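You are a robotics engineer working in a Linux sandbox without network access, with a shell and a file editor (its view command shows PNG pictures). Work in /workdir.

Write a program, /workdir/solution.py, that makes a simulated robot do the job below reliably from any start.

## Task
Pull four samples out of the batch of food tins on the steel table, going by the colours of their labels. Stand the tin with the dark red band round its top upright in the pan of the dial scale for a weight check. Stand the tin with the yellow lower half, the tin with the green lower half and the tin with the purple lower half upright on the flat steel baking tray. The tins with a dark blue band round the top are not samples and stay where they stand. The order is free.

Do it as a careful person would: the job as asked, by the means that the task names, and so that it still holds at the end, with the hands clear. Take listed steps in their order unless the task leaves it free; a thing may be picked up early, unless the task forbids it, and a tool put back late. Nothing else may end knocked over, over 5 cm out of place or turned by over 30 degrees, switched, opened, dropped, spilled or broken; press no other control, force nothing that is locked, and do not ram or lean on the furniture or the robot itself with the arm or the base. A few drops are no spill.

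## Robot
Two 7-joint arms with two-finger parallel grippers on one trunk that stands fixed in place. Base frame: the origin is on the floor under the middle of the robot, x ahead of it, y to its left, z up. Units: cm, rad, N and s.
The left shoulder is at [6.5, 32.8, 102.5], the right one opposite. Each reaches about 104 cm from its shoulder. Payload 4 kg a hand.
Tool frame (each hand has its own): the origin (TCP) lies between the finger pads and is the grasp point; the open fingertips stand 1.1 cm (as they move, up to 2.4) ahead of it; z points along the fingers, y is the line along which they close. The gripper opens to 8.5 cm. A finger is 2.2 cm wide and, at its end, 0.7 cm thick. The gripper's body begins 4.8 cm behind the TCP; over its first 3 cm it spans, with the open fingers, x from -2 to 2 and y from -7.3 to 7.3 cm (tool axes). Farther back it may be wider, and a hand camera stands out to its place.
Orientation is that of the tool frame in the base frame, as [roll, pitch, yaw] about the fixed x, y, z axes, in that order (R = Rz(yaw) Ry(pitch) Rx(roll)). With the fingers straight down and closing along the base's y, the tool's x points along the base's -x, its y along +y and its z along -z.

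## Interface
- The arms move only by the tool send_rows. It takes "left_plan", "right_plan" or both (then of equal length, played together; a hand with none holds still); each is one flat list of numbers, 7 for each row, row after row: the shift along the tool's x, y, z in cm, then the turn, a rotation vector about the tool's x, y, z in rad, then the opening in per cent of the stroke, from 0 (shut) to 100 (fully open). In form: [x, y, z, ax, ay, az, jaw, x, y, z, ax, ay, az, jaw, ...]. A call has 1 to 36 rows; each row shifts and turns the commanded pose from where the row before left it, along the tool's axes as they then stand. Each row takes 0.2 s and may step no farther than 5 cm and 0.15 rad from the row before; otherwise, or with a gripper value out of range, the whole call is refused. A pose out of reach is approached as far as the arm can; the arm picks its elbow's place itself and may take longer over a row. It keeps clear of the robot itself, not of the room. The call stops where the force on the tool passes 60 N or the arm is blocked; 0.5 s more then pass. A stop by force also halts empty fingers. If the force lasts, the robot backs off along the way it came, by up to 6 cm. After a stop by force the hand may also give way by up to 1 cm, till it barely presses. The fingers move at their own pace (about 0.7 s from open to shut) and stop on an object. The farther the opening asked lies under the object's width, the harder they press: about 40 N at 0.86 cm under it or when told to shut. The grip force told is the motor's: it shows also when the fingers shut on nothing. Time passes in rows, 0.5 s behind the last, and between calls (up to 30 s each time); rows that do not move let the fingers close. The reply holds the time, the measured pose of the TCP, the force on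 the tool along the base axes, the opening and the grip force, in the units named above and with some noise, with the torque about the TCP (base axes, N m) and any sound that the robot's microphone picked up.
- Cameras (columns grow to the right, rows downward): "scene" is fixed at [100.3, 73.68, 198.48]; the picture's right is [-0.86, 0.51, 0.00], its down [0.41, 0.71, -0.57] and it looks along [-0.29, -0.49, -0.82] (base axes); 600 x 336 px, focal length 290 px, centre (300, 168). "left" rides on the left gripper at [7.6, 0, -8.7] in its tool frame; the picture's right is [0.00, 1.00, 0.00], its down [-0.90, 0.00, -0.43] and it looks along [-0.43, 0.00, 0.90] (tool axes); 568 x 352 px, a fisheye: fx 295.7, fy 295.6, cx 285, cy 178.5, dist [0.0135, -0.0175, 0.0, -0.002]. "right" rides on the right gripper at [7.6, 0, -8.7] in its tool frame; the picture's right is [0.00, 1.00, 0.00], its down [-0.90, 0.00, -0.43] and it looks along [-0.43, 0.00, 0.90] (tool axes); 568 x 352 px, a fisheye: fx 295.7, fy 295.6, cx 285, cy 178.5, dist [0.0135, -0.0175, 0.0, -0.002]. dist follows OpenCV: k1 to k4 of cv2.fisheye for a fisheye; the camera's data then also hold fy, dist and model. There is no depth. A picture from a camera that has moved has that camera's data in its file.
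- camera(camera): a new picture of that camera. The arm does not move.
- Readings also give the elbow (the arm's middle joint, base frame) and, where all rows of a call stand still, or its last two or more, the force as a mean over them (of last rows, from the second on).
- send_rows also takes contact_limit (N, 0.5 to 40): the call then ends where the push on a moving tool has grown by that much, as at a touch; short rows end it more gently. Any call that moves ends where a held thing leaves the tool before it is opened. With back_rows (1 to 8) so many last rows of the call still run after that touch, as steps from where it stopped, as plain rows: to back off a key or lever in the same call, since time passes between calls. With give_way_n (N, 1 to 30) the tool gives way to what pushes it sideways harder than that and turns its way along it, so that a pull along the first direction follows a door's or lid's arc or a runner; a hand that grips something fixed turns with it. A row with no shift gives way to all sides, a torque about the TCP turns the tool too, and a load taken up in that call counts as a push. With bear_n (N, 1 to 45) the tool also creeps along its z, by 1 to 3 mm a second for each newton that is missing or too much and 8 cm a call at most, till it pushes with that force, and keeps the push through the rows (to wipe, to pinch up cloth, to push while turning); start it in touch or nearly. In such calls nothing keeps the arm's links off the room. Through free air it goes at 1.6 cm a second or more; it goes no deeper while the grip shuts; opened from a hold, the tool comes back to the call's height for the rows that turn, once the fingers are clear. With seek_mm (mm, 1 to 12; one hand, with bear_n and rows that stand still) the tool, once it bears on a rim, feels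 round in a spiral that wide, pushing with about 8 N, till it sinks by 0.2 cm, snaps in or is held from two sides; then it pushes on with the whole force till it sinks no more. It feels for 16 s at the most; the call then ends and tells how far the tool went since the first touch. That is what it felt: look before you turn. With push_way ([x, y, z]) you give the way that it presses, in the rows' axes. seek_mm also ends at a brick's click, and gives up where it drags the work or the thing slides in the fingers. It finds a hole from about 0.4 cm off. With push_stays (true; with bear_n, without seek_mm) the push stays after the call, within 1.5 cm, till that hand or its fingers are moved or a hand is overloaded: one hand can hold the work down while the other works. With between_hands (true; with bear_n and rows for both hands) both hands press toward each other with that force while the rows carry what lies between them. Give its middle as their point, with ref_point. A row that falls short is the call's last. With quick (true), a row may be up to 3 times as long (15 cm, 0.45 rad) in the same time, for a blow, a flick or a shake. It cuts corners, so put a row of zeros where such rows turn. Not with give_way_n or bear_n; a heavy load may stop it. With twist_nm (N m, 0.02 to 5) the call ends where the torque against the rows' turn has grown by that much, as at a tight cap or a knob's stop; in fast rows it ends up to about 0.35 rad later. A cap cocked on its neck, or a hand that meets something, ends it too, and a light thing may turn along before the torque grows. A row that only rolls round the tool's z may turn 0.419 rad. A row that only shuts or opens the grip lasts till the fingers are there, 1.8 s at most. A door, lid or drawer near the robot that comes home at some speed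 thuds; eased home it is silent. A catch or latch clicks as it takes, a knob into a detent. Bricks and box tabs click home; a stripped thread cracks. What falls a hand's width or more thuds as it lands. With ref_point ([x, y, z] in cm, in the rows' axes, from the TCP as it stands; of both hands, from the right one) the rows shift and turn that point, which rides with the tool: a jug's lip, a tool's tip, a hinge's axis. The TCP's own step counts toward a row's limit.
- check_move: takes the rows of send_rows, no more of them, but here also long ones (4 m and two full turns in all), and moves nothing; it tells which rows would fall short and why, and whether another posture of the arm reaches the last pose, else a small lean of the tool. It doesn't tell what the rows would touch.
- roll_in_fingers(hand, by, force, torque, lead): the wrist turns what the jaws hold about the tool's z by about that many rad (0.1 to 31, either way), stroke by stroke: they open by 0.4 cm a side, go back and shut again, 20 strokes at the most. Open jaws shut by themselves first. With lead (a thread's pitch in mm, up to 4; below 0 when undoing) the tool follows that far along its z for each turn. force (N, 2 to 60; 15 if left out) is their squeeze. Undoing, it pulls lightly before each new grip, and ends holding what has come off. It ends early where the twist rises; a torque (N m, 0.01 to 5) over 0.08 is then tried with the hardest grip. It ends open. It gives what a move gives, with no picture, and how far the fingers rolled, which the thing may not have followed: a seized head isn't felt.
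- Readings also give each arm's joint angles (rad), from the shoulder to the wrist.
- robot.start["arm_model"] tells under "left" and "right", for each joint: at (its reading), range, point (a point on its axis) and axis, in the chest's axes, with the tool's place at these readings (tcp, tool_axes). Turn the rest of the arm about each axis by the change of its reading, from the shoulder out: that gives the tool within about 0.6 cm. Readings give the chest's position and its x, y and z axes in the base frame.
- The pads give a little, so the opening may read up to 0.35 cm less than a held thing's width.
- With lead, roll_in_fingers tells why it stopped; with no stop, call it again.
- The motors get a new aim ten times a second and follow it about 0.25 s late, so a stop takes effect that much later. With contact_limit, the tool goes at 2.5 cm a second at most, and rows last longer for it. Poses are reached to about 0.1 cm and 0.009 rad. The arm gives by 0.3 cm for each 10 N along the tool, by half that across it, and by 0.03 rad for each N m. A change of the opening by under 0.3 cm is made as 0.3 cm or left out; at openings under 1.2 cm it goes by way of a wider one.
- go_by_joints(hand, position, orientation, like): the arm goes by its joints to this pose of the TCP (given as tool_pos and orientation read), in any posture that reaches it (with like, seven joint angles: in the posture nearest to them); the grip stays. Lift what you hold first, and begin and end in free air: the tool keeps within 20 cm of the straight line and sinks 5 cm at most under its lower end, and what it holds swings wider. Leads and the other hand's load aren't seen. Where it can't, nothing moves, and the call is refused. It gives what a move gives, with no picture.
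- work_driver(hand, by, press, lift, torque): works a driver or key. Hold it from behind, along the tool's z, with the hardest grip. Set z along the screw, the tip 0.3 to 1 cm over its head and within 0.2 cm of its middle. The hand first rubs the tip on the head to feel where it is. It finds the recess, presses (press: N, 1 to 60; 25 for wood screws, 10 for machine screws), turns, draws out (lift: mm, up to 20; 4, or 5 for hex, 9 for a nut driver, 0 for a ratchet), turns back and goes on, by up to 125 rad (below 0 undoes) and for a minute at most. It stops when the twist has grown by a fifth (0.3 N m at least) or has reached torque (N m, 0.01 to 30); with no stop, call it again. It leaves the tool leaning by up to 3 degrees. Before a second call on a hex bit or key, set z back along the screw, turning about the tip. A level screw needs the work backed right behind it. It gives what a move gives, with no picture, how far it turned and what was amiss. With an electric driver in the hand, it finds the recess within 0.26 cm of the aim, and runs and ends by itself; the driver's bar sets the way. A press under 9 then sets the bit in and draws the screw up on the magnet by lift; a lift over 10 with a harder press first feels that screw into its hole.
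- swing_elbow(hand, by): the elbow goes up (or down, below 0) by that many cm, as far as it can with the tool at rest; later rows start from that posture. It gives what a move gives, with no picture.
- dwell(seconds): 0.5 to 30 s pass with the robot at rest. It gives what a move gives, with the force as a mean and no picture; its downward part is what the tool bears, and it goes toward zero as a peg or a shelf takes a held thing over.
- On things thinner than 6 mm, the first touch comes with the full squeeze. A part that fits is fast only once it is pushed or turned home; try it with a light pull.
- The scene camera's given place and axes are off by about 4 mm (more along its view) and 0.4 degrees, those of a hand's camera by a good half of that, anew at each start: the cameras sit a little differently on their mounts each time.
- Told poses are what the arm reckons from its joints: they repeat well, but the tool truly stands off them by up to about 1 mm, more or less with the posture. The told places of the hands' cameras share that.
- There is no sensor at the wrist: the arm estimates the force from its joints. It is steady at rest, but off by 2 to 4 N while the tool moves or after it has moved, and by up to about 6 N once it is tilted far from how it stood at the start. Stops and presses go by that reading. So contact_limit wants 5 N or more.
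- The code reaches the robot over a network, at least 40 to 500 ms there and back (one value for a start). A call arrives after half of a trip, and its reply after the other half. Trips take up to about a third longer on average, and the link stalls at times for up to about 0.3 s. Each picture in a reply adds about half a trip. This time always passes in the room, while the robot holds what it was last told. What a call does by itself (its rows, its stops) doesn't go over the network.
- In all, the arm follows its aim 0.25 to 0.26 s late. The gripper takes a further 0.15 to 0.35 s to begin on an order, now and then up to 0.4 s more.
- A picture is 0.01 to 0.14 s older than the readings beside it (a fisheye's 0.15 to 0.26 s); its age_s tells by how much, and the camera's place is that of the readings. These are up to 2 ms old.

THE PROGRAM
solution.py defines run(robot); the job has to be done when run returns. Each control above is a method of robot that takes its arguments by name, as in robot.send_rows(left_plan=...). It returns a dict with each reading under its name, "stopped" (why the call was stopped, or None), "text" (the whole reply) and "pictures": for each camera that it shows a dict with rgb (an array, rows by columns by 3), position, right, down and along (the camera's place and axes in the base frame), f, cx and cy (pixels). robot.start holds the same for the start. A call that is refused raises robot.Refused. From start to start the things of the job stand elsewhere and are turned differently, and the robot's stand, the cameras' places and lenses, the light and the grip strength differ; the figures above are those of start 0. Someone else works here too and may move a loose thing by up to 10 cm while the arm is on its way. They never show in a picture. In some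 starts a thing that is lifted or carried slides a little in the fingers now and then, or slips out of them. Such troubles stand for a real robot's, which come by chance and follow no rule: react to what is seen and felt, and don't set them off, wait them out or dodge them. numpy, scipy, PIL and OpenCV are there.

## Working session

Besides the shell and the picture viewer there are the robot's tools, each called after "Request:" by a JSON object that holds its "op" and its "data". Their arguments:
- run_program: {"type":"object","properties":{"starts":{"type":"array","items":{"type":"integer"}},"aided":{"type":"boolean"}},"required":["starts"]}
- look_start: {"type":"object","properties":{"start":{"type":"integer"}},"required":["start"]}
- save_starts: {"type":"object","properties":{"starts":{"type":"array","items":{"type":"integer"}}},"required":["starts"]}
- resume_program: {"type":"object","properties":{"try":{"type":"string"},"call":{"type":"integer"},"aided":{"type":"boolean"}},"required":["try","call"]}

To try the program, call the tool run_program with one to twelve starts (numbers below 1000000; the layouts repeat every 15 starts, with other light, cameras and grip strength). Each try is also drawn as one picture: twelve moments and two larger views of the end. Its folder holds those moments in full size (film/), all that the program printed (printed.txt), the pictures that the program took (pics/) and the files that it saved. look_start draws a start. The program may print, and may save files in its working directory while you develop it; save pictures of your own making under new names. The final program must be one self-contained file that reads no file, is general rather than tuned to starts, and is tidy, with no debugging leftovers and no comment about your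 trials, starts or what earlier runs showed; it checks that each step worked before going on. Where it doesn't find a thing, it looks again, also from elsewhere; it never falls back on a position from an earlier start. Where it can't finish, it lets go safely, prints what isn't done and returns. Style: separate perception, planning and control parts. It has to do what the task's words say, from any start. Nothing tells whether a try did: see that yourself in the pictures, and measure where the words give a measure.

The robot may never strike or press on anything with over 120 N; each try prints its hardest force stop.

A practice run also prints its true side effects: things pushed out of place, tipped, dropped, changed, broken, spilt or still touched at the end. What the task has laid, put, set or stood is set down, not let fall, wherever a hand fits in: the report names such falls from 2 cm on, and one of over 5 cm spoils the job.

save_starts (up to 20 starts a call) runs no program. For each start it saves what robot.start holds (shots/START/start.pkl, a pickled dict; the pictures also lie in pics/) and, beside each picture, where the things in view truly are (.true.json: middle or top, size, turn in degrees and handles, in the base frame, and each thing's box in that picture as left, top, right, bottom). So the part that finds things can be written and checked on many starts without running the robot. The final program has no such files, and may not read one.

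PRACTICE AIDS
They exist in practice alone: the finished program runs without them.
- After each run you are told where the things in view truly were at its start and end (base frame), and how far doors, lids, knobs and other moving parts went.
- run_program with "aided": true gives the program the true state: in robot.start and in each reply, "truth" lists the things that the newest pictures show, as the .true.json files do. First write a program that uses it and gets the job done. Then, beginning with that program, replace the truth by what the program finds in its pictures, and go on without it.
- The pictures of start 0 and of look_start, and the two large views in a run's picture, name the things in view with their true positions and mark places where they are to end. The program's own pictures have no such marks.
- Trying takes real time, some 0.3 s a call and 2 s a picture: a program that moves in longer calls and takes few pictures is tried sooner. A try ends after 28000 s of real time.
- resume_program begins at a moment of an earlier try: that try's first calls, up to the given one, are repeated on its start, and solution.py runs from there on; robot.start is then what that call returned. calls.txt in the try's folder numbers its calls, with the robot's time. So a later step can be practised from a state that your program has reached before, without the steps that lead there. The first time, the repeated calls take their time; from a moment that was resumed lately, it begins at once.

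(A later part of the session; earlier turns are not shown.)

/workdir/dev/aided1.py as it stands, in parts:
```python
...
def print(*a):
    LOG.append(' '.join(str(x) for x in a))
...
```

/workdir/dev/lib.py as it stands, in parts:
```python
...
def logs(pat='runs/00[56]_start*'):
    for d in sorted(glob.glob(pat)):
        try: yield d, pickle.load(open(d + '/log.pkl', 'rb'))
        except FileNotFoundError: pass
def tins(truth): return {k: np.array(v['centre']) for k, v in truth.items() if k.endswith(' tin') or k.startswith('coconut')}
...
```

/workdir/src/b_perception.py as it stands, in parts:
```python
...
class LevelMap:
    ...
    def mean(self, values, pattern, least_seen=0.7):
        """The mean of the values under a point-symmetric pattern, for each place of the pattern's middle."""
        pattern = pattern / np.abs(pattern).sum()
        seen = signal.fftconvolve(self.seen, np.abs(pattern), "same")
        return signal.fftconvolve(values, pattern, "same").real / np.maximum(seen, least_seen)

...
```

View /workdir/dev/a.png

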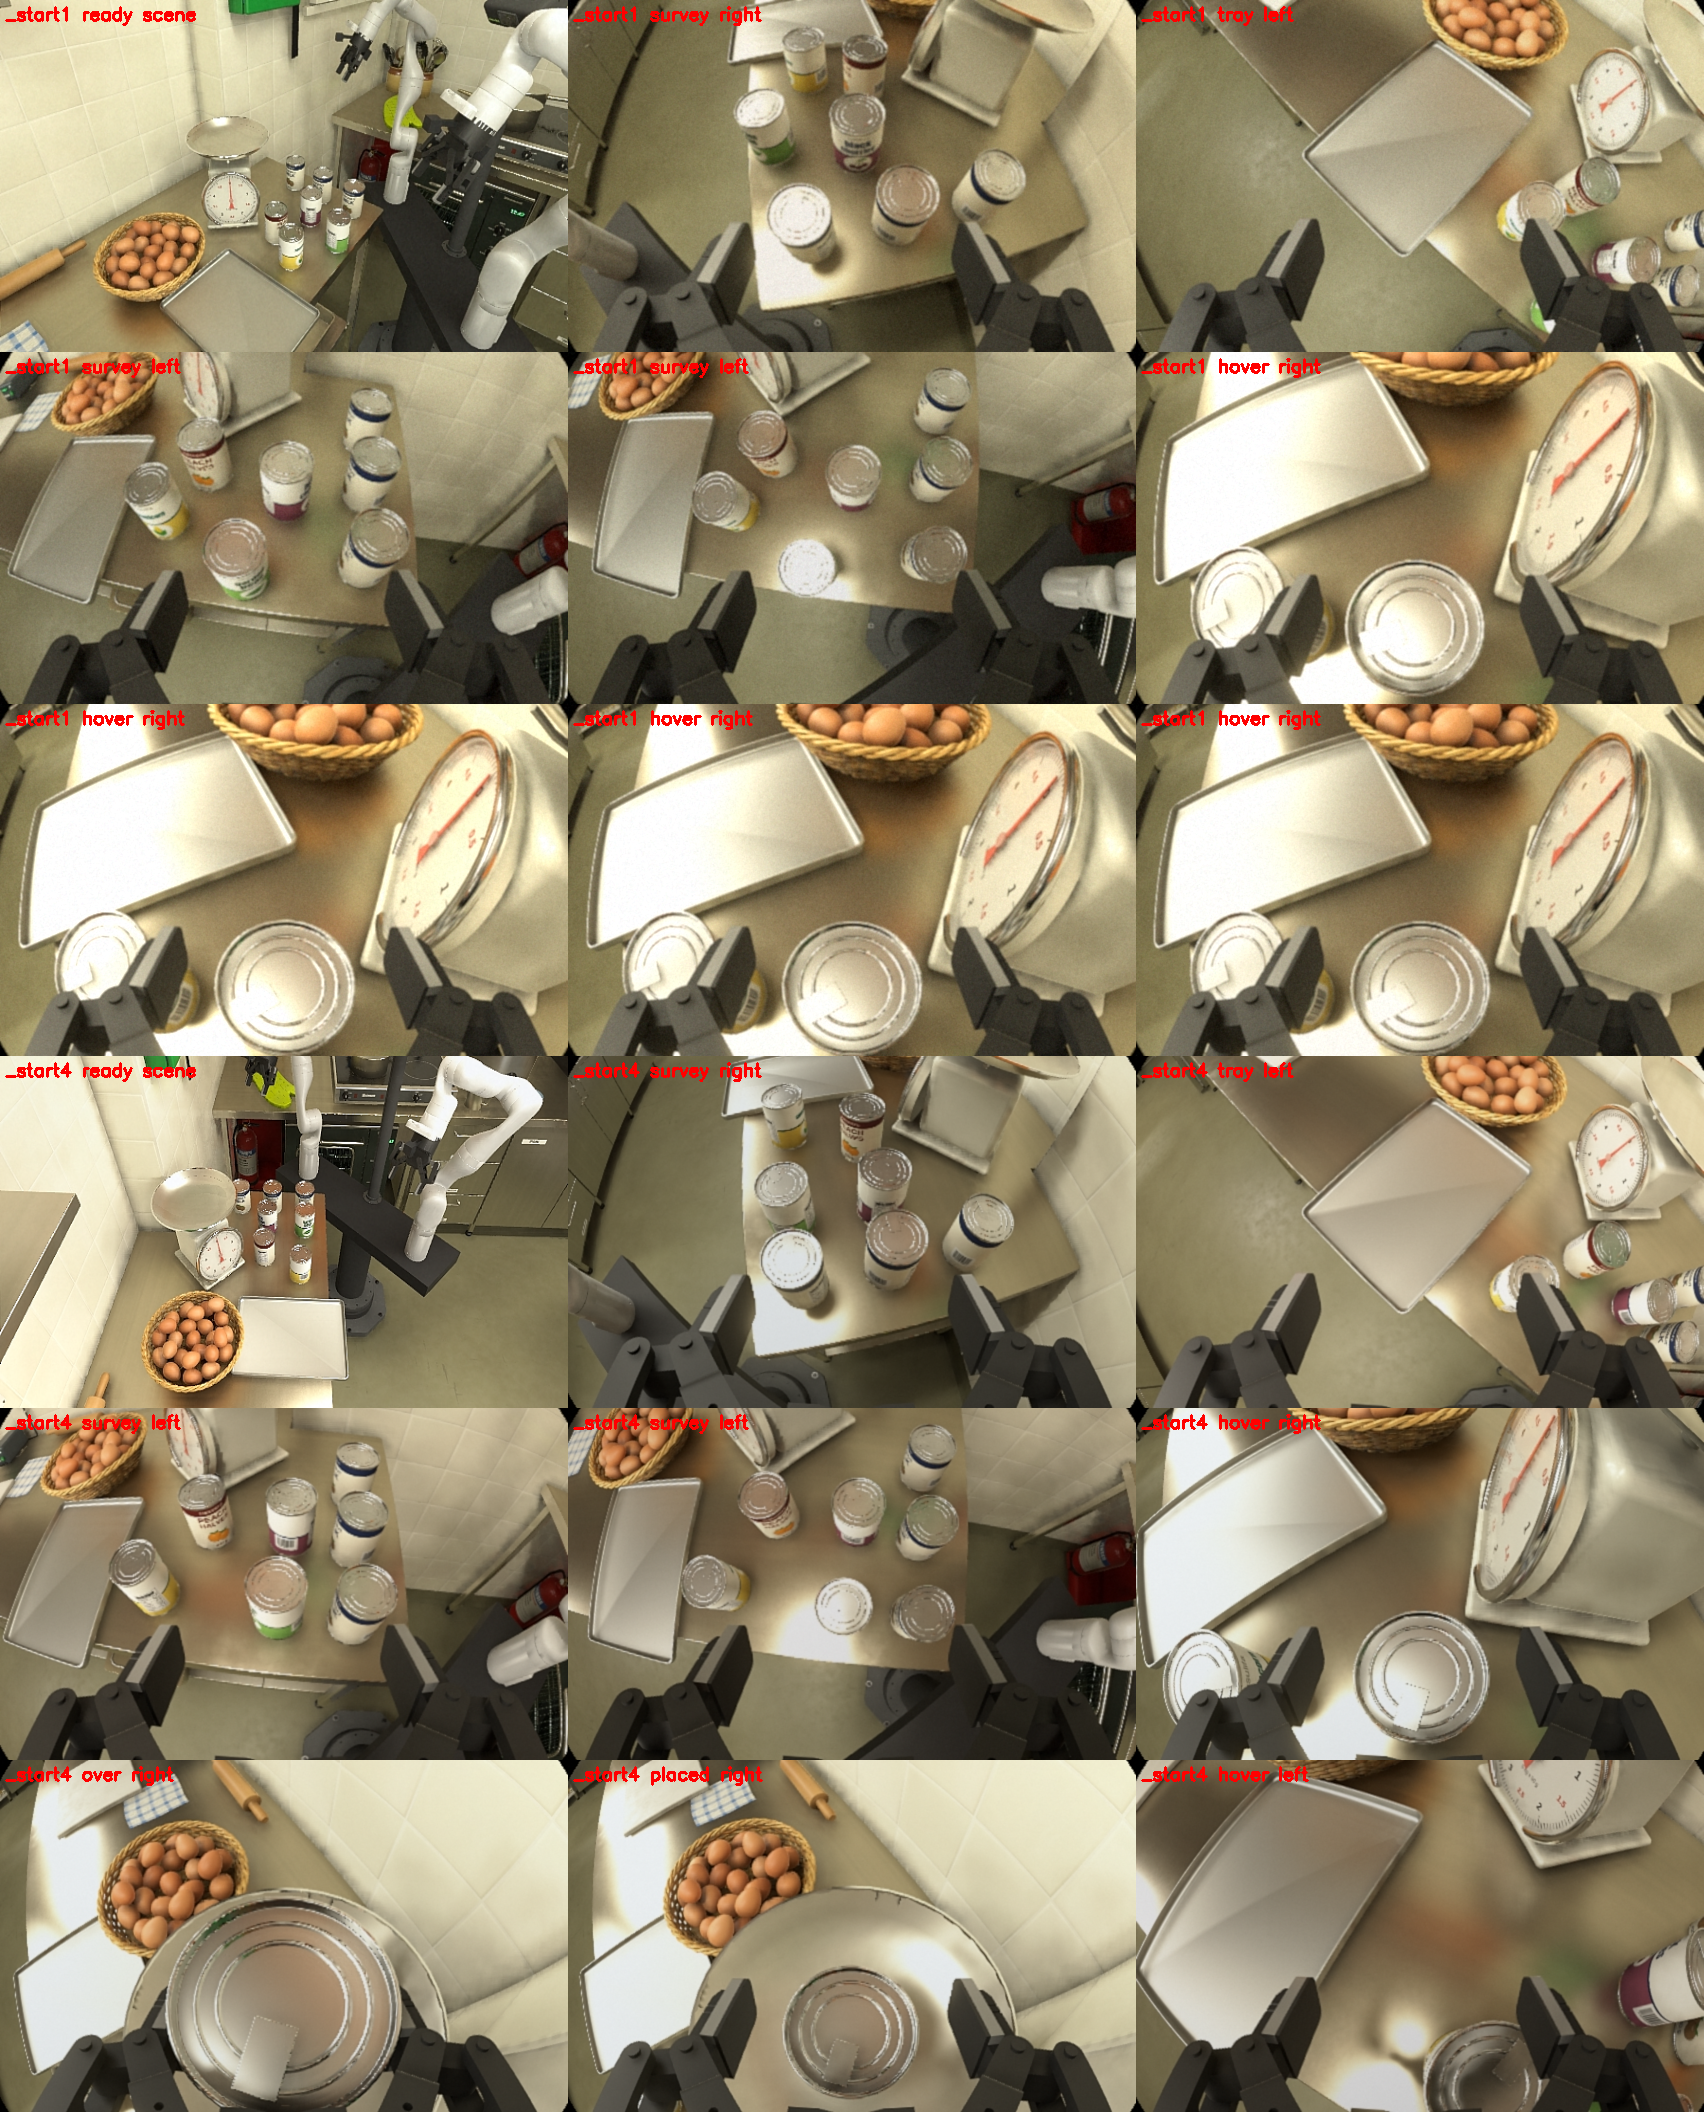

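```bash
cd /workdir; head -c 3000 runs/006_start2/log.txt; echo; echo ------; cut -c1-260 runs/005_start0/log.txt | head -50
```

```text
   7.2 left [36.01, 34.47, 128.05] F [0.1, 0.5, 0.2] T [-0.16, 0.05, -0.1] w 8.52 0.0 q [1.581, 0.527, 2.723, 1.491, -0.698, 1.843, 0.874] e [7.51, 11.6, 138.7]  [] 
   14.5 right [35.98, -35.06, 128.06] F [-0.1, 1.2, 0.9] T [-0.27, -0.03, -0.03] w 8.52 0.0 q [1.15, -0.482, 0.485, 1.487, 0.524, 1.648, -0.508] e [-1.29, -50.81, 139.9]  [] 
   17.3 right [34.01, -19.39, 124.74] F [-0.3, -0.9, 1.6] T [-0.35, 0.29, 0.06] w 8.52 0.1 q [1.281, -0.565, 0.262, 1.813, 0.525, 1.236, -0.552] e [0.2, -54.61, 138.1]  [] 
   19.9 right [35.95, -35.21, 127.95] F [-1.6, 2.3, -0.2] T [-0.38, 0.04, -0.14] w 8.52 0.1 q [1.138, -0.489, 0.487, 1.492, 0.513, 1.637, -0.503] e [-1.6, -50.9, 139.82]  [] 
   22.7 left [56.31, 26.08, 126.8] F [0.5, -0.8, -0.2] T [-0.02, 0.26, 0.1] w 8.52 0.0 q [1.354, 0.553, 2.149, 1.459, -1.009, 1.417, 0.737] e [12.29, 11.3, 138.02]  [] 
   26.5 left [33.88, 5.62, 120.97] F [1.1, 0.2, 1.0] T [0.11, 0.23, 0.03] w 8.52 0.1 q [2.314, 0.74, 2.695, 2.039, -1.148, 1.412, 1.18] e [-12.0, 10.8, 133.4]  [] 
   29.0 left [41.29, -1.45, 127.59] F [-0.4, -0.9, 0.7] T [-0.01, 0.16, 0.07] w 8.52 0.0 q [1.806, 0.539, 2.033, 1.232, -0.944, 1.665, 0.644] e [2.3, 11.2, 138.32]  [] 
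peach halves tin 0 [63.1 -6.3] [ 80.2 -21.9 112.8] 18 0.06106440000000002
   33.6 left [35.96, 34.43, 127.86] F [1.0, -0.8, -1.5] T [0.03, 0.11, 0.14] w 8.52 0.1 q [1.845, 0.464, 2.758, 1.496, -0.572, 1.721, 0.731] e [2.5, 14.19, 140.0]  [] 
  plan right 13.629190176097275 (np.float64(50.0), np.float64(0.9244090097283768), np.float64(26.72988460488681), 120.5)
   39.6 right [63.11, -6.25, 105.76] F [-1.6, 1.1, 2.5] T [-0.52, 0.36, 0.23] w 8.52 0.0 q [1.194, 0.422, 0.791, 1.775, 0.258, 0.269, -0.7] e [13.2, -16.8, 140.71]  [] 
   43.5 right [63.14, -6.22, 98.34] F [-2.9, 0.7, 1.5] T [-0.35, 0.11, 0.06] w 8.52 0.0 q [1.166, 0.552, 0.785, 1.895, 0.222, 0.037, -0.742] e [15.5, -12.71, 138.11]  [] 
   45.5 right [63.13, -6.28, 98.39] F [-2.4, 0.4, 1.3] T [-0.3, 0.18, 0.15] w 7.36 31.8 q [1.164, 0.55, 0.785, 1.895, 0.223, 0.037, -0.742] e [15.5, -12.8, 138.1]  [] 
   49.4 right [63.0, -6.25, 128.72] F [-0.9, 0.4, -4.1] T [-0.42, 0.13, -0.01] w 7.36 32.1 q [1.096, 0.274, 0.684, 1.166, 0.171, 0.949, -0.45] e [12.0, -22.88, 142.9]  [] 
   53.4 right [80.15, -21.84, 128.94] F [-2.1, 1.0, -5.0] T [-0.36, 0.01, -0.07] w 7.36 31.5 q [0.342, 0.545, 0.492, 0.726, -0.4, 1.047, 0.166] e [27.01, -26.19, 138.3]  [] 
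  held {'name': 'peach halves tin', 'centre': [80.2, -21.8, 126.1], 'size': [7.4, 7.4, 11.0], 'yaw': 112.0, 'tilt': 0, 'foot_top_z': [120.6, 131.6]}
   56.4 right [80.26, -21.98, 123.99] F [-2.1, 0.7, -4.1] T [-0.48, 0.1, 0.16] w 7.33 30.4 q [0.375, 0.515, 0.475, 0.939, -0.387, 0.871, 0.211] e [25.7, -25.9, 139.0]  [] 
   59.9 right [80.16, -21.88, 121.46] F [-0.8, -0.1, -0.8] T [-0.35, 0.22, 0.13] w 7.33 31.0 q [0.386, 0.504, 0.459, 1.038, -0.389, 0.78, 0.23] e [25.3, -25.82, 139.22] stopped in row 14 (right hand): the force on the tool changed by as much as was asked; the commanded p
------cut: runs/005_start0/log.txt: No such file or directory
```

```bash
cd /workdir; cat > dev/q1.py <<'E'
import sys; sys.path.insert(0,'dev')
from lib import *
for d,L in logs():
    out=[]
    for e in L:
        if e['tag'] in('lifted','over'):
            h=list(e['pictures'])[0]; p=np.array(e['reading'][h+'_tool_pos'])
            T=e['truth']; k=min(tins(T),key=lambda k:np.linalg.norm(tins(T)[k]-p)); c=tins(T)[k]
            out.append('%s%s %.1f/%.1f/%s'%(k[:2],e['tag'][0],c[2]+5.5-p[2],np.linalg.norm((c-p)[:2]),T[k]['tilt']))
    print(d[-7:],' '.join(out))
import json
for i in range(15):
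    s=pickle.load(open(f'shots/{i}/start.pkl','rb')); th=json.load(open(f'shots/{i}/pics/000_scene.true.json'))['things']
    c=s['pictures']['scene']; p=np.array(c['position']);a=np.array(c['along']); hit=p+a*(97-p[2])/a[2]
    T=np.array([x['centre'] for x in th if x['name'].endswith(' tin')])
    print(i,'axis',hit[:2],'tins',T.mean(0)[:2],'pan',[x['top'][:2] for x in th if x['name']=='scale pan'],'tray',[(x['top'][:2],x['yaw']) for x in th if x['name']=='baking tray'], s['left_tool_pos'],s['right_tool_pos'],s['left_joint angles'],s['right_joint angles'])
print(s['arm_model']['left']['range'] if 'range' in s['arm_model']['left'] else s['arm_model']['left'])
E
python dev/q1.py; grep -n -B3 -A3 LOST runs/006_start1/log.txt runs/006_start10/log.txt | cut -c1-250
```

```text
_start0 pel 2.7/0.1/0 peo 2.6/0.1/1 swl 2.6/0.0/0 swo 2.6/0.1/1 gal 2.8/0.1/0 gal 2.8/0.0/0 gao 2.7/0.1/0 bll 2.8/0.0/0 blo 2.8/0.1/0
_start8 pel 2.6/0.1/0 peo 2.7/0.1/0 swl 2.6/0.1/0 swo 2.7/0.1/0 gal 2.6/0.1/0 gao 2.6/0.1/1 bll 2.7/0.1/1 blo 2.7/0.0/1
_start1 swl 2.7/0.0/0 swl 2.6/0.1/0 swo 2.6/0.1/0 gal 2.7/0.2/1 gao 2.8/0.2/0 bll 2.6/0.0/0 blo 2.6/0.1/0
start10 swl 2.6/0.1/0 swo 2.4/0.1/0 gal 2.6/0.1/0 gao 2.6/0.0/0 bll 2.6/0.1/0 bll 2.7/0.0/0 blo 2.7/0.1/0
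start11 swl 2.7/0.1/0 swo 2.8/0.2/0 gal 2.6/0.1/1 gao 2.7/0.2/0 bll 2.7/0.1/0 blo 2.6/0.1/0
start12 pel 3.0/0.2/0 peo 2.8/0.1/1 swl 2.6/0.1/0 swo 2.6/0.1/1 gal 2.6/0.1/0 gao 2.6/0.1/1 bll 2.6/0.1/0 blo 2.7/0.1/0
start13 pel 2.6/0.1/1 peo 2.7/0.1/0 swl 2.5/0.1/0 swo 2.5/0.1/1 gal 2.7/0.0/0 gao 2.7/0.1/0 bll 2.7/0.1/0 blo 2.7/0.1/0
_start2 pel 2.6/0.0/0 peo 2.7/0.1/0 swl 2.7/0.1/1 swo 2.4/0.2/0 gal 2.7/0.1/0 gao 2.7/0.0/0
_start3 pel 2.3/0.1/1 peo 2.3/0.1/1 swl 2.6/0.2/0 swo 2.6/0.1/0 gal 2.6/0.1/0 gao 2.6/0.1/0 bll 2.6/0.0/0 blo 2.6/0.1/0
_start4 pel 2.6/0.1/0 peo 2.6/0.1/0 swl 2.7/0.2/0 swo 2.7/0.2/0 gal 2.8/0.1/0 gao 2.3/0.1/0 bll 2.6/0.1/0 blo 2.2/0.0/1
_start5 pel 2.7/0.1/0 peo 2.7/0.1/0 swl 2.7/0.1/0 swo 2.5/0.1/0 gal 2.6/0.1/0 gao 2.6/0.1/0 bll 2.8/0.1/0 blo 2.7/0.1/0
_start6 swl 2.6/0.0/0 swo 2.6/0.1/0 gal -0.9/0.1/0 gao -0.8/0.4/4 bll 2.7/0.1/0 blo 2.8/0.2/1
_start7 pel 2.8/0.0/0 peo 2.8/0.1/0 swl 2.7/0.2/0 swo 2.8/0.2/0 gal 2.6/0.2/0 gao 2.6/0.2/1 bll 2.6/0.0/0 blo 2.6/0.1/1
_start9 swl 2.7/0.1/0 swo 2.7/0.0/0 gal 2.5/0.2/0 gao 2.7/0.1/0 bll 2.7/0.1/0 blo 2.7/0.0/0
0 axis [64.56 12.65] tins [54.61 -0.11] pan [[83.7, -11.3]] tray [([87.6, 42.5], 47.0)] [37.34, 33.51, 112.92] [37.37, -33.54, 112.88] [1.881, -0.553, 1.18, 1.62, 0.515, 1.73, 2.468] [2.009, -0.7, 1.077, 1.62, 0.628, 1.841, 2.283]
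runs/006_start1/log.txt-33-chest position: [-0.01, 0.0, 102.48]
runs/006_start1/log.txt-34-chest axes: [[1.0, 0.0, 0.0], [0.0, 1.0, 0.0], [0.0, 0.0, 1.0]]
runs/006_start1/log.txt-35-stopped in row 6 (right hand): the held thing left the tool; the commanded pose is now the measured one
runs/006_start1/log.txt:36:LOST stopped in row 6 (right hand): the held thing left the tool; the commanded pose is now the measured one
runs/006_start1/log.txt-37-   50.0 right [65.6, 3.56, 108.74] F [1.9, 0.3, -0.3] T [-0.08, 0.64, -0.1] w 8.52 0.0 q [1.045, 0.473, 0.632, 1.553, -0.342, 0.335, 0.066] e [16.31, -16.51, 139.79]  [] 
runs/006_start1/log.txt-38-   52.0 right [65.58, 3.53, 118.8] F [1.4, 1.4, -1.3] T [-0.12, 0.25, -0.28] w 8.52 0.0 q [1.079, 0.415, 0.712, 1.316, -0.258, 0.63, -0.007] e [14.8, -18.0, 140.8]  [] 
runs/006_start1/log.txt-39-{'name': 'peach halves tin', 'centre': [66.0, 3.5, 95.5], 'size': [7.4, 7.4, 11.0], 'yaw': -127.0, 'tilt': 0, 'foot_top_z': [90.0, 101.0]}
--
runs/006_start1/log.txt-87-chest position: [-0.01, 0.0, 102.48]
runs/006_start1/log.txt-88-chest axes: [[1.0, 0.0, 0.0], [0.0, 1.0, 0.0], [0.0, 0.0, 1.0]]
runs/006_start1/log.txt-89-stopped in row 6 (left hand): the held thing left the tool; the commanded pose is now the measured one
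runs/006_start1/log.txt:90:LOST stopped in row 6 (left hand): the held thing left the tool; the commanded pose is now the measured one
runs/006_start1/log.txt-91-   104.2 left [73.53, 19.4, 103.41] F [2.3, -1.3, -0.6] T [0.19, 0.04, 0.17] w 8.47 0.0 q [-2.478, -0.595, -2.297, 1.562, -1.124, 0.576, 0.934] e [23.89, 17.01, 137.01]  [] 
runs/006_start1/log.txt-92-   106.1 left [73.57, 19.42, 113.37] F [2.2, -1.1, -0.3] T [0.19, 0.24, -0.14] w 8.47 0.0 q [-2.421, -0.545, -2.142, 1.347, -0.906, 0.812, 0.665] e [21.7, 17.11, 138.21]  [] 
runs/006_start1/log.txt-93-{'name': 'sweetcorn tin', 'centre': [66.4, 17.2, 95.5], 'size': [7.4, 7.4, 11.0], 'yaw': -145.0, 'tilt': 0, 'foot_top_z': [90.0, 101.0]}
--
runs/006_start10/log.txt-68-chest position: [0.0, 0.0, 102.49]
runs/006_start10/log.txt-69-chest axes: [[1.0, 0.0, 0.0], [0.0, 1.0, 0.0], [0.0, 0.0, 1.0]]
runs/006_start10/log.txt-70-stopped in row 8 (left hand): the held thing left the tool; the commanded pose is now the measured one
runs/006_start10/log.txt:71:LOST stopped in row 8 (left hand): the held thing left the tool; the commanded pose is now the measured one
runs/006_start10/log.txt-72-   121.3 left [54.34, -4.56, 111.24] F [0.0, -1.0, -0.6] T [0.12, 0.0, 0.04] w 8.52 0.0 q [3.044, -0.634, 1.801, 1.367, 0.881, 1.15, -0.555] e [30.4, 34.11, 136.69]  [] 
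runs/006_start10/log.txt-73-   123.0 left [54.5, -4.42, 116.38] F [0.5, -0.3, -1.0] T [-0.2, 0.02, -0.1] w 8.52 0.0 q [3.063, -0.716, 1.58, 1.215, 1.03, 1.389, -0.574] e [33.1, 33.9, 134.69]  [] 
runs/006_start10/log.txt-74-{'name': 'black cherries tin', 'centre': [54.1, -3.9, 95.5], 'size': [7.4, 7.4, 11.0], 'yaw': 100.0, 'tilt': 0, 'foot_top_z': [90.0, 101.0]}
--
runs/006_start10/log.txt-101-chest axes: [[1.0, 0.0, 0.0], [0.0, 1.0, 0.0], [0.0, 0.0, 1.0]]
runs/006_start10/log.txt-102-heard: thud
runs/006_start10/log.txt-103-stopped in row 4 (left hand): the held thing left the tool; the commanded pose is now the measured one
runs/006_start10/log.txt:104:LOST stopped in row 4 (left hand): the held thing left the tool; the commanded pose is now the measured one
runs/006_start10/log.txt-105-   140.5 left [56.41, 3.03, 112.75] F [0.5, -0.9, 0.7] T [0.08, 0.11, -0.06] w 8.52 0.0 q [2.838, -0.693, 1.559, 1.419, 1.025, 1.278, -0.675] e [31.51, 39.8, 135.21]  [] 
runs/006_start10/log.txt-106-   142.4 left [56.37, 3.07, 122.74] F [-0.3, -0.7, -1.4] T [-0.01, -0.07, -0.06] w 8.52 0.0 q [2.944, -0.625, 1.557, 1.082, 0.956, 1.513, -0.504] e [29.91, 36.6, 137.01]  [] 
runs/006_start10/log.txt-107-{'name': 'black cherries tin', 'centre': [55.1, -1.5, 95.5], 'size': [7.4, 7.4, 11.0], 'yaw': 96.0, 'tilt': 0, 'foot_top_z': [90.0, 101.0]}Traceback (most recent call last):
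  File "/workdir/dev/q1.py", line 16, in <module>
    print(i,'axis',hit[:2],'tins',T.mean(0)[:2],'pan',[x['top'][:2] for x in th if x['name']=='scale pan'],'tray',[(x['top'][:2],x['yaw']) for x in th if x['name']=='baking tray'], s['left_tool_pos'],s['right_tool_pos'],s['left_joint angles'],s['right_joint angles'])
                                                       ~^^^^^^^
KeyError: 'top'
```

```bash
cd /workdir; cat > dev/q2.py <<'E'
import sys; sys.path.insert(0,'dev')
from lib import *
for i in range(45):
    s=pickle.load(open(f'shots/{i}/start.pkl','rb')); th=json.load(open(f'shots/{i}/pics/000_scene.true.json'))['things']
    c=s['pictures']['scene']; p=np.array(c['position']);a=np.array(c['along']); hit=p+a*(97-p[2])/a[2]
    T=np.array([x['centre'] for x in th if x['name'].endswith(' tin')])
    if i<15: print(i,'axis',hit[:2].round(),'tins',T.mean(0)[:2].round(),'pan',[x['top'][:2] for x in th if x['name']=='scale pan' and 'top' in x],'tray',[(x['top'][:2],x['yaw']) for x in th if x['name']=='baking tray' and 'top' in x], np.round(s['left_tool_pos']),np.round(s['right_tool_pos']),np.round(s['left_joint angles'],1),np.round(s['right_joint angles'],1))
    else: print(i,hit[:2].round(),end='; ')
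print(s['arm_model']['left']['range'])
E
python dev/q2.py; grep -n "check" runs/006_start2/log.txt | cut -c1-400; grep -h -o "q \[[^]]*\] e \[[^]]*\]" runs/006_start*/log.txt | python -c "
import sys,re,numpy as np
a=np.array([[float(x) for x in re.findall(r'-?[\d.]+',l)] for l in sys.stdin]); print(a.min(0).round(2),a.max(0).round(2))"
```

```text
0 axis [65. 13.] tins [55. -0.] pan [[83.7, -11.3]] tray [([87.6, 42.5], 47.0)] [ 37.  34. 113.] [ 37. -34. 113.] [ 1.9 -0.6  1.2  1.6  0.5  1.7  2.5] [ 2.  -0.7  1.1  1.6  0.6  1.8  2.3]
1 axis [ 60. -21.] tins [52. -3.] pan [[80.2, -14.8]] tray [([78.2, 30.0], 135.0)] [ 37.  34. 113.] [ 50. -34. 113.] [-1.9 -0.4 -1.3  1.6 -0.4  1.7 -2.6] [ 0.7  0.4  1.2  1.3 -0.4  1.7 -2.8]
2 axis [ 58. -24.] tins [ 51. -11.] pan [[80.2, -21.9]] tray [([78.2, 22.9], 135.0)] [ 37.  34. 113.] [ 50. -34. 113.] [ 1.9 -0.6  1.2  1.6  0.5  1.7  2.4] [ 0.7  0.4  1.2  1.3 -0.4  1.7 -2.7]
3 axis [57.  1.] tins [ 51. -11.] pan [[80.2, -21.9]] tray [([77.7, 25.8], 49.0)] [ 37.  34. 113.] [ 37. -34. 113.] [ 1.9 -0.6  1.1  1.6  0.6  1.8  2.4] [ 2.  -0.7  1.1  1.6  0.6  1.8  2.3]
4 axis [56.  2.] tins [52. -5.] pan [[80.2, -14.8]] tray [([78.2, 30.0], 135.0)] [ 37.  34. 113.] [ 50. -34. 113.] [-1.9 -0.4 -1.3  1.6 -0.4  1.7 -2.6] [ 0.7  0.4  1.2  1.3 -0.4  1.7 -2.8]
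5 axis [54. -2.] tins [52. -2.] pan [[80.2, -14.8]] tray [([78.2, 30.0], 135.0)] [ 37.  33. 113.] [ 37. -34. 113.] [ 1.9 -0.6  1.2  1.6  0.5  1.7  2.5] [ 2.  -0.7  1.1  1.6  0.6  1.8  2.3]
6 axis [64. -4.] tins [51.  3.] pan [[80.2, -7.8]] tray [([78.2, 37.0], 135.0)] [ 37.  34. 113.] [ 50. -34. 113.] [-1.2  0.5 -1.9  1.6  0.5  1.7  2.5] [ 0.7  0.4  1.2  1.3 -0.4  1.7 -2.8]
7 axis [ 58. -19.] tins [52. -3.] pan [[80.2, -14.8]] tray [([78.2, 30.0], 135.0)] [ 37.  34. 113.] [ 37. -34. 113.] [-1.9 -0.3 -1.4  1.6 -0.3  1.6 -2.6] [ 2.  -0.7  1.1  1.6  0.6  1.8  2.3]
8 axis [44. 35.] tins [37. 43.] pan [[67.2, 46.2]] tray [([34.1, 76.5], -180.0)] [ 16.  66. 113.] [ 37. -34. 113.] [-1.7  0.1 -0.5  1.5  0.   1.6 -1.9] [-1.9 -0.4 -1.3  1.6 -0.4  1.7 -2.6]
9 axis [57. -6.] tins [56. -8.] pan [[83.7, -18.4]] tray [([81.8, 26.4], 135.0)] [ 37.  34. 113.] [ 37. -34. 113.] [-1.9 -0.4 -1.3  1.6 -0.4  1.7 -2.6] [-1.9 -0.4 -1.3  1.6 -0.4  1.7 -2.6]
10 axis [ 63. -19.] tins [49. -3.] pan [[80.2, -14.8]] tray [([78.2, 30.0], 135.0)] [ 37.  34. 113.] [ 37. -34. 113.] [ 1.9 -0.6  1.1  1.6  0.6  1.8  2.4] [ 2.  -0.7  1.1  1.6  0.6  1.8  2.3]
11 axis [59.  6.] tins [52. -3.] pan [[80.2, -14.8]] tray [([79.2, 35.6], 46.0)] [ 37.  34. 113.] [ 37. -34. 113.] [ 1.9 -0.6  1.1  1.6  0.6  1.8  2.4] [ 2.  -0.7  1.1  1.6  0.6  1.8  2.3]
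12 axis [ 55. -10.] tins [ 51. -11.] pan [[80.2, -21.9]] tray [([78.2, 22.9], 135.0)] [ 37.  33. 113.] [ 50. -34. 113.] [-1.2  0.5 -1.9  1.6  0.5  1.7  2.5] [ 0.7  0.4  1.2  1.3 -0.4  1.7 -2.7]
13 axis [58. -9.] tins [50. -3.] pan [[80.2, -14.8]] tray [([78.2, 30.0], 135.0)] [ 37.  34. 113.] [ 37. -34. 113.] [ 1.9 -0.6  1.1  1.6  0.6  1.8  2.4] [ 2.  -0.7  1.1  1.6  0.6  1.8  2.3]
14 axis [65. -8.] tins [56. -0.] pan [[83.7, -11.3]] tray [([81.8, 33.5], 135.0)] [ 37.  34. 113.] [ 37. -34. 113.] [ 1.9 -0.6  1.2  1.6  0.5  1.7  2.5] [ 2.  -0.7  1.1  1.6  0.6  1.8  2.3]
15 [73. -6.]; 16 [ 65. -19.]; 17 [55. -3.]; 18 [67. 14.]; 19 [73. 13.]; 20 [ 58. -11.]; 21 [57.  4.]; 22 [56.  2.]; 23 [47. 41.]; 24 [ 57. -14.]; 25 [ 59. -19.]; 26 [62. -5.]; 27 [55. -2.]; 28 [56.  0.]; 29 [ 64. -12.]; 30 [63. 11.]; 31 [52. -7.]; 32 [51. -6.]; 33 [57. -8.]; 34 [54. -5.]; 35 [58.  3.]; 36 [ 67. -11.]; 37 [55. -5.]; 38 [47. 30.]; 39 [59.  0.]; 40 [54. -2.]; 41 [65. -8.]; 42 [56. -3.]; 43 [56.  2.]; 44 [62.  6.]; [[-3.05433, 3.05433], [-2.19911, 2.19911], [-3.05433, 3.05433], [0.03491, 2.53073], [-3.05433, 3.05433], [-2.04204, 2.04204], [-3.05433, 3.05433]]
53:   check left left hand would fall short: row 2, 3, 4 (row 2: joint 1 at its end (1 is at the shoulder); short by 5.8 cm and 0.157 rad; another posture of the arm reaches the last pose)
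54:   check left left hand would fall short: row 2, 3, 4, 5 (row 2: joint 1 at its end (1 is at the shoulder); short by 10.9 cm and 0.297 rad; another posture of the arm reaches the last pose)
55:   check left left hand would fall short: row 2, 3, 4 (row 2: joint 1 at its end (1 is at the shoulder); short by 5.8 cm and 0.157 rad; another posture of the arm reaches the last pose)
56:   check left left hand would fall short: row 2, 3, 4 (row 2: joint 1 at its end (1 is at the shoulder); short by 5.8 cm and 0.157 rad; another posture of the arm reaches the last pose)
57:   check left left hand would fall short: row 2, 3, 4, 5 (row 2: joint 1 at its end (1 is at the shoulder); short by 10.9 cm and 0.297 rad; another posture of the arm reaches the last pose)
58:   check left left hand would fall short: row 2, 3, 4, 5 (row 2: joint 1 at its end (1 is at the shoulder); short by 10.9 cm and 0.297 rad; another posture of the arm reaches the last pose)
59:   check left left hand would fall short: row 2, 3, 4 (row 2: joint 1 at its end (1 is at the shoulder); short by 1.9 cm and 0.052 rad; another posture of the arm reaches the last pose)
60:   check left left hand would fall short: row 2, 3, 4, 5 (row 2: joint 1 at its end (1 is at the shoulder); short by 15.0 cm and 0.419 rad; another posture of the arm reaches the last pose)
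[ -2.93  -1.07  -2.91   0.47  -1.9   -0.17  -0.9  -14.6  -58.7  122.4 ] [  3.07   1.06   2.99   2.21   1.26   1.85   2.2   40.61  55.2  144.62]
```

```bash
cd /workdir; grep -v "^ *held\|placed" runs/006_start2/log.txt | sed 's/F \[[^]]*\] T \[[^]]*\]//' | cut -c1-170 | sed -n 20,50p; python - <<'E'
import pickle,numpy as np
np.set_printoptions(precision=2,suppress=True)
for i in range(15):
    s=pickle.load(open(f'/workdir/shots/{i}/start.pkl','rb'))
    print(i,[ (h,np.round(s['arm_model'][h]['at'],1)[:3], np.round(s['arm_model'][h]['axis'][0],1), round(float(np.degrees(np.arctan2(*s['arm_model'][h]['axis'][1][1::-1])-s['arm_model'][h]['at'][0]))%360)) for h in('left','right')])
E
```

```text
   63.4 right [80.2, -21.92, 128.55]  w 8.52 0.0 q [0.325, 0.548, 0.463, 0.723, -0.386, 1.051, 0.169] e [27.19, -26.51, 138.31]  [] 
sweetcorn tin 0 [56.4  6.6] [89.5137085  19.36446609 90.4       ] 81 0.1475125100000001
   68.4 right [35.98, -34.89, 127.95]  w 8.52 0.1 q [0.567, -0.374, 0.323, 1.485, 0.223, 1.52, -0.194] e [-6.5, -41.61, 141.72]  [] 
  plan left 10.24620573217123 (np.float64(45.0), np.float64(2.7705064682786804), np.float64(18.324519719904032), 95.0)
   73.2 left [56.27, 6.54, 105.77]  w 8.52 0.1 q [2.637, -0.677, 2.161, 1.466, -0.232, 0.988, 1.358] e [29.49, 44.21, 135.59]  [] 
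   77.1 left [56.46, 6.6, 98.35]  w 8.52 0.0 q [2.644, -0.78, 2.183, 1.581, -0.197, 0.817, 1.431] e [32.41, 45.61, 132.79]  [] 
   79.1 left [56.42, 6.57, 98.37]  w 7.4 31.5 q [2.649, -0.775, 2.189, 1.58, -0.194, 0.82, 1.424] e [32.3, 45.42, 132.9]  [] 
   80.8 left [56.38, 6.68, 103.24]  w 7.4 31.7 q [2.635, -0.705, 2.169, 1.517, -0.225, 0.922, 1.393] e [30.2, 44.7, 134.89]  [] 
   84.8 left [89.56, 19.34, 103.19]  w 7.33 30.4 q [3.063, -0.899, 2.595, 0.892, 0.623, 0.674, -0.29] e [38.81, 33.91, 128.9]  [] 
   86.5 left [89.53, 19.42, 101.65]  w 7.33 30.6 q [3.019, -0.929, 2.485, 0.929, 0.78, 0.668, -0.377] e [39.38, 35.39, 128.0]  [] 
   90.4 left [89.54, 19.37, 98.94]  w 7.33 30.5 q [3.002, -0.956, 2.463, 0.983, 0.876, 0.614, -0.457] e [40.1, 36.1, 127.1] stopped in row 16 (left hand): the force on th

   91.9 left [89.55, 19.37, 98.96]  w 8.48 0.0 q [3.002, -0.958, 2.461, 0.981, 0.876, 0.616, -0.456] e [40.09, 36.1, 126.98]  [] 
   94.0 left [89.48, 19.39, 106.21]  w 8.48 0.0 q [3.005, -0.925, 2.365, 0.831, 0.834, 0.799, -0.347] e [39.21, 35.9, 128.2]  [] 
garden peas tin 0 [45.2  2.8] [76.66793531 19.24661496 90.4       ] 216 0.27367826900000003
  plan left 9.501113804419477 (np.float64(29.999999999999996), np.float64(7.150735731008256), np.float64(7.71726436568092), 95.0)
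   99.6 left [45.22, 2.8, 105.85]  w 8.48 0.3 q [2.728, -0.239, 1.906, 1.854, 0.424, 0.723, -0.347] e [15.11, 35.51, 143.49]  [] 
   103.8 left [45.16, 2.78, 98.21]  w 8.48 0.0 q [2.922, -0.325, 2.117, 2.023, 0.658, 0.492, -0.559] e [18.89, 34.29, 142.48]  [] 
   105.6 left [45.17, 2.89, 98.28]  w 7.4 31.5 q [2.916, -0.323, 2.114, 2.025, 0.656, 0.49, -0.555] e [18.79, 34.4, 142.6]  [] 
   107.5 left [45.21, 2.81, 103.26]  w 7.4 32.2 q [2.789, -0.264, 1.967, 1.916, 0.494, 0.644, -0.414] e [16.2, 35.3, 143.31]  [] 
   111.7 left [76.7, 19.13, 103.38]  w 7.4 31.6 q [2.923, -0.759, 2.33, 1.121, 0.707, 0.963, -0.375] e [34.29, 37.61, 133.29]  [] 
   113.4 left [76.66, 19.26, 101.59]  w 7.4 31.6 q [2.918, -0.77, 2.339, 1.161, 0.728, 0.92, -0.393] e [34.59, 37.82, 132.98]  [] 
   117.3 left [76.74, 19.31, 98.67]  w 7.4 31.5 q [2.913, -0.792, 2.353, 1.22, 0.764, 0.85, -0.433] e [35.2, 38.2, 132.29] stopped in row 16 (left hand): the force on the

   118.8 left [76.66, 19.31, 98.67]  w 8.52 0.0 q [2.911, -0.791, 2.353, 1.223, 0.764, 0.848, -0.435] e [35.2, 38.23, 132.39]  [] 
   120.9 left [76.66, 19.2, 106.22]  w 8.52 0.0 q [2.916, -0.754, 2.276, 1.056, 0.724, 1.045, -0.354] e [34.1, 37.8, 133.52]  [] 
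black cherries tin 0 [ 52.3 -13.6] [66.8862915  26.43553391 90.4       ] 177 0.22398497000000006
   check left left hand would fall short: row 2, 3, 4 (row 2: joint 1 at its end (1 is at the shoulder); short by 5.8 cm and 0.157 rad; another posture of the arm reaches
   check left left hand would fall short: row 2, 3, 4, 5 (row 2: joint 1 at its end (1 is at the shoulder); short by 10.9 cm and 0.297 rad; another posture of the arm rea
   check left left hand would fall short: row 2, 3, 4 (row 2: joint 1 at its end (1 is at the shoulder); short by 5.8 cm and 0.157 rad; another posture of the arm reaches
   check left left hand would fall short: row 2, 3, 4 (row 2: joint 1 at its end (1 is at the shoulder); short by 5.8 cm and 0.157 rad; another posture of the arm reaches
0 [('left', array([ 1.9, -0.6,  1.2]), array([ 0.,  0., -1.]), 234), ('right', array([ 2. , -0.7,  1.1]), array([0., 0., 1.]), 90)]
1 [('left', array([-1.9, -0.4, -1.3]), array([ 0.,  0., -1.]), 309), ('right', array([0.7, 0.4, 1.2]), array([0., 0., 1.]), 90)]
2 [('left', array([ 1.9, -0.6,  1.2]), array([ 0.,  0., -1.]), 233), ('right', array([0.7, 0.4, 1.2]), array([0., 0., 1.]), 90)]
3 [('left', array([ 1.9, -0.6,  1.1]), array([ 0.,  0., -1.]), 228), ('right', array([ 2. , -0.7,  1.1]), array([0., 0., 1.]), 90)]
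4 [('left', array([-1.9, -0.4, -1.3]), array([ 0.,  0., -1.]), 310), ('right', array([0.7, 0.4, 1.2]), array([0., 0., 1.]), 90)]
5 [('left', array([ 1.9, -0.6,  1.2]), array([ 0.,  0., -1.]), 234), ('right', array([ 2. , -0.7,  1.1]), array([0., 0., 1.]), 90)]
6 [('left', array([-1.2,  0.5, -1.9]), array([ 0.,  0., -1.]), 224), ('right', array([0.7, 0.4, 1.2]), array([0., 0., 1.]), 90)]
7 [('left', array([-1.9, -0.3, -1.4]), array([ 0.,  0., -1.]), 307), ('right', array([ 2. , -0.7,  1.1]), array([0., 0., 1.]), 90)]
8 [('left', array([-1.7,  0.1, -0.5]), array([ 0.,  0., -1.]), 287), ('right', array([-1.9, -0.4, -1.3]), array([0., 0., 1.]), 90)]
9 [('left', array([-1.9, -0.4, -1.3]), array([ 0.,  0., -1.]), 310), ('right', array([-1.9, -0.4, -1.3]), array([0., 0., 1.]), 90)]
10 [('left', array([ 1.9, -0.6,  1.1]), array([ 0.,  0., -1.]), 228), ('right', array([ 2. , -0.7,  1.1]), array([0., 0., 1.]), 90)]
11 [('left', array([ 1.9, -0.6,  1.1]), array([ 0.,  0., -1.]), 228), ('right', array([ 2. , -0.7,  1.1]), array([0., 0., 1.]), 90)]
12 [('left', array([-1.2,  0.5, -1.9]), array([ 0.,  0., -1.]), 224), ('right', array([0.7, 0.4, 1.2]), array([0., 0., 1.]), 90)]
13 [('left', array([ 1.9, -0.6,  1.1]), array([ 0.,  0., -1.]), 228), ('right', array([ 2. , -0.7,  1.1]), array([0., 0., 1.]), 90)]
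14 [('left', array([ 1.9, -0.6,  1.2]), array([ 0.,  0., -1.]), 234), ('right', array([ 2. , -0.7,  1.1]), array([0., 0., 1.]), 90)]
```

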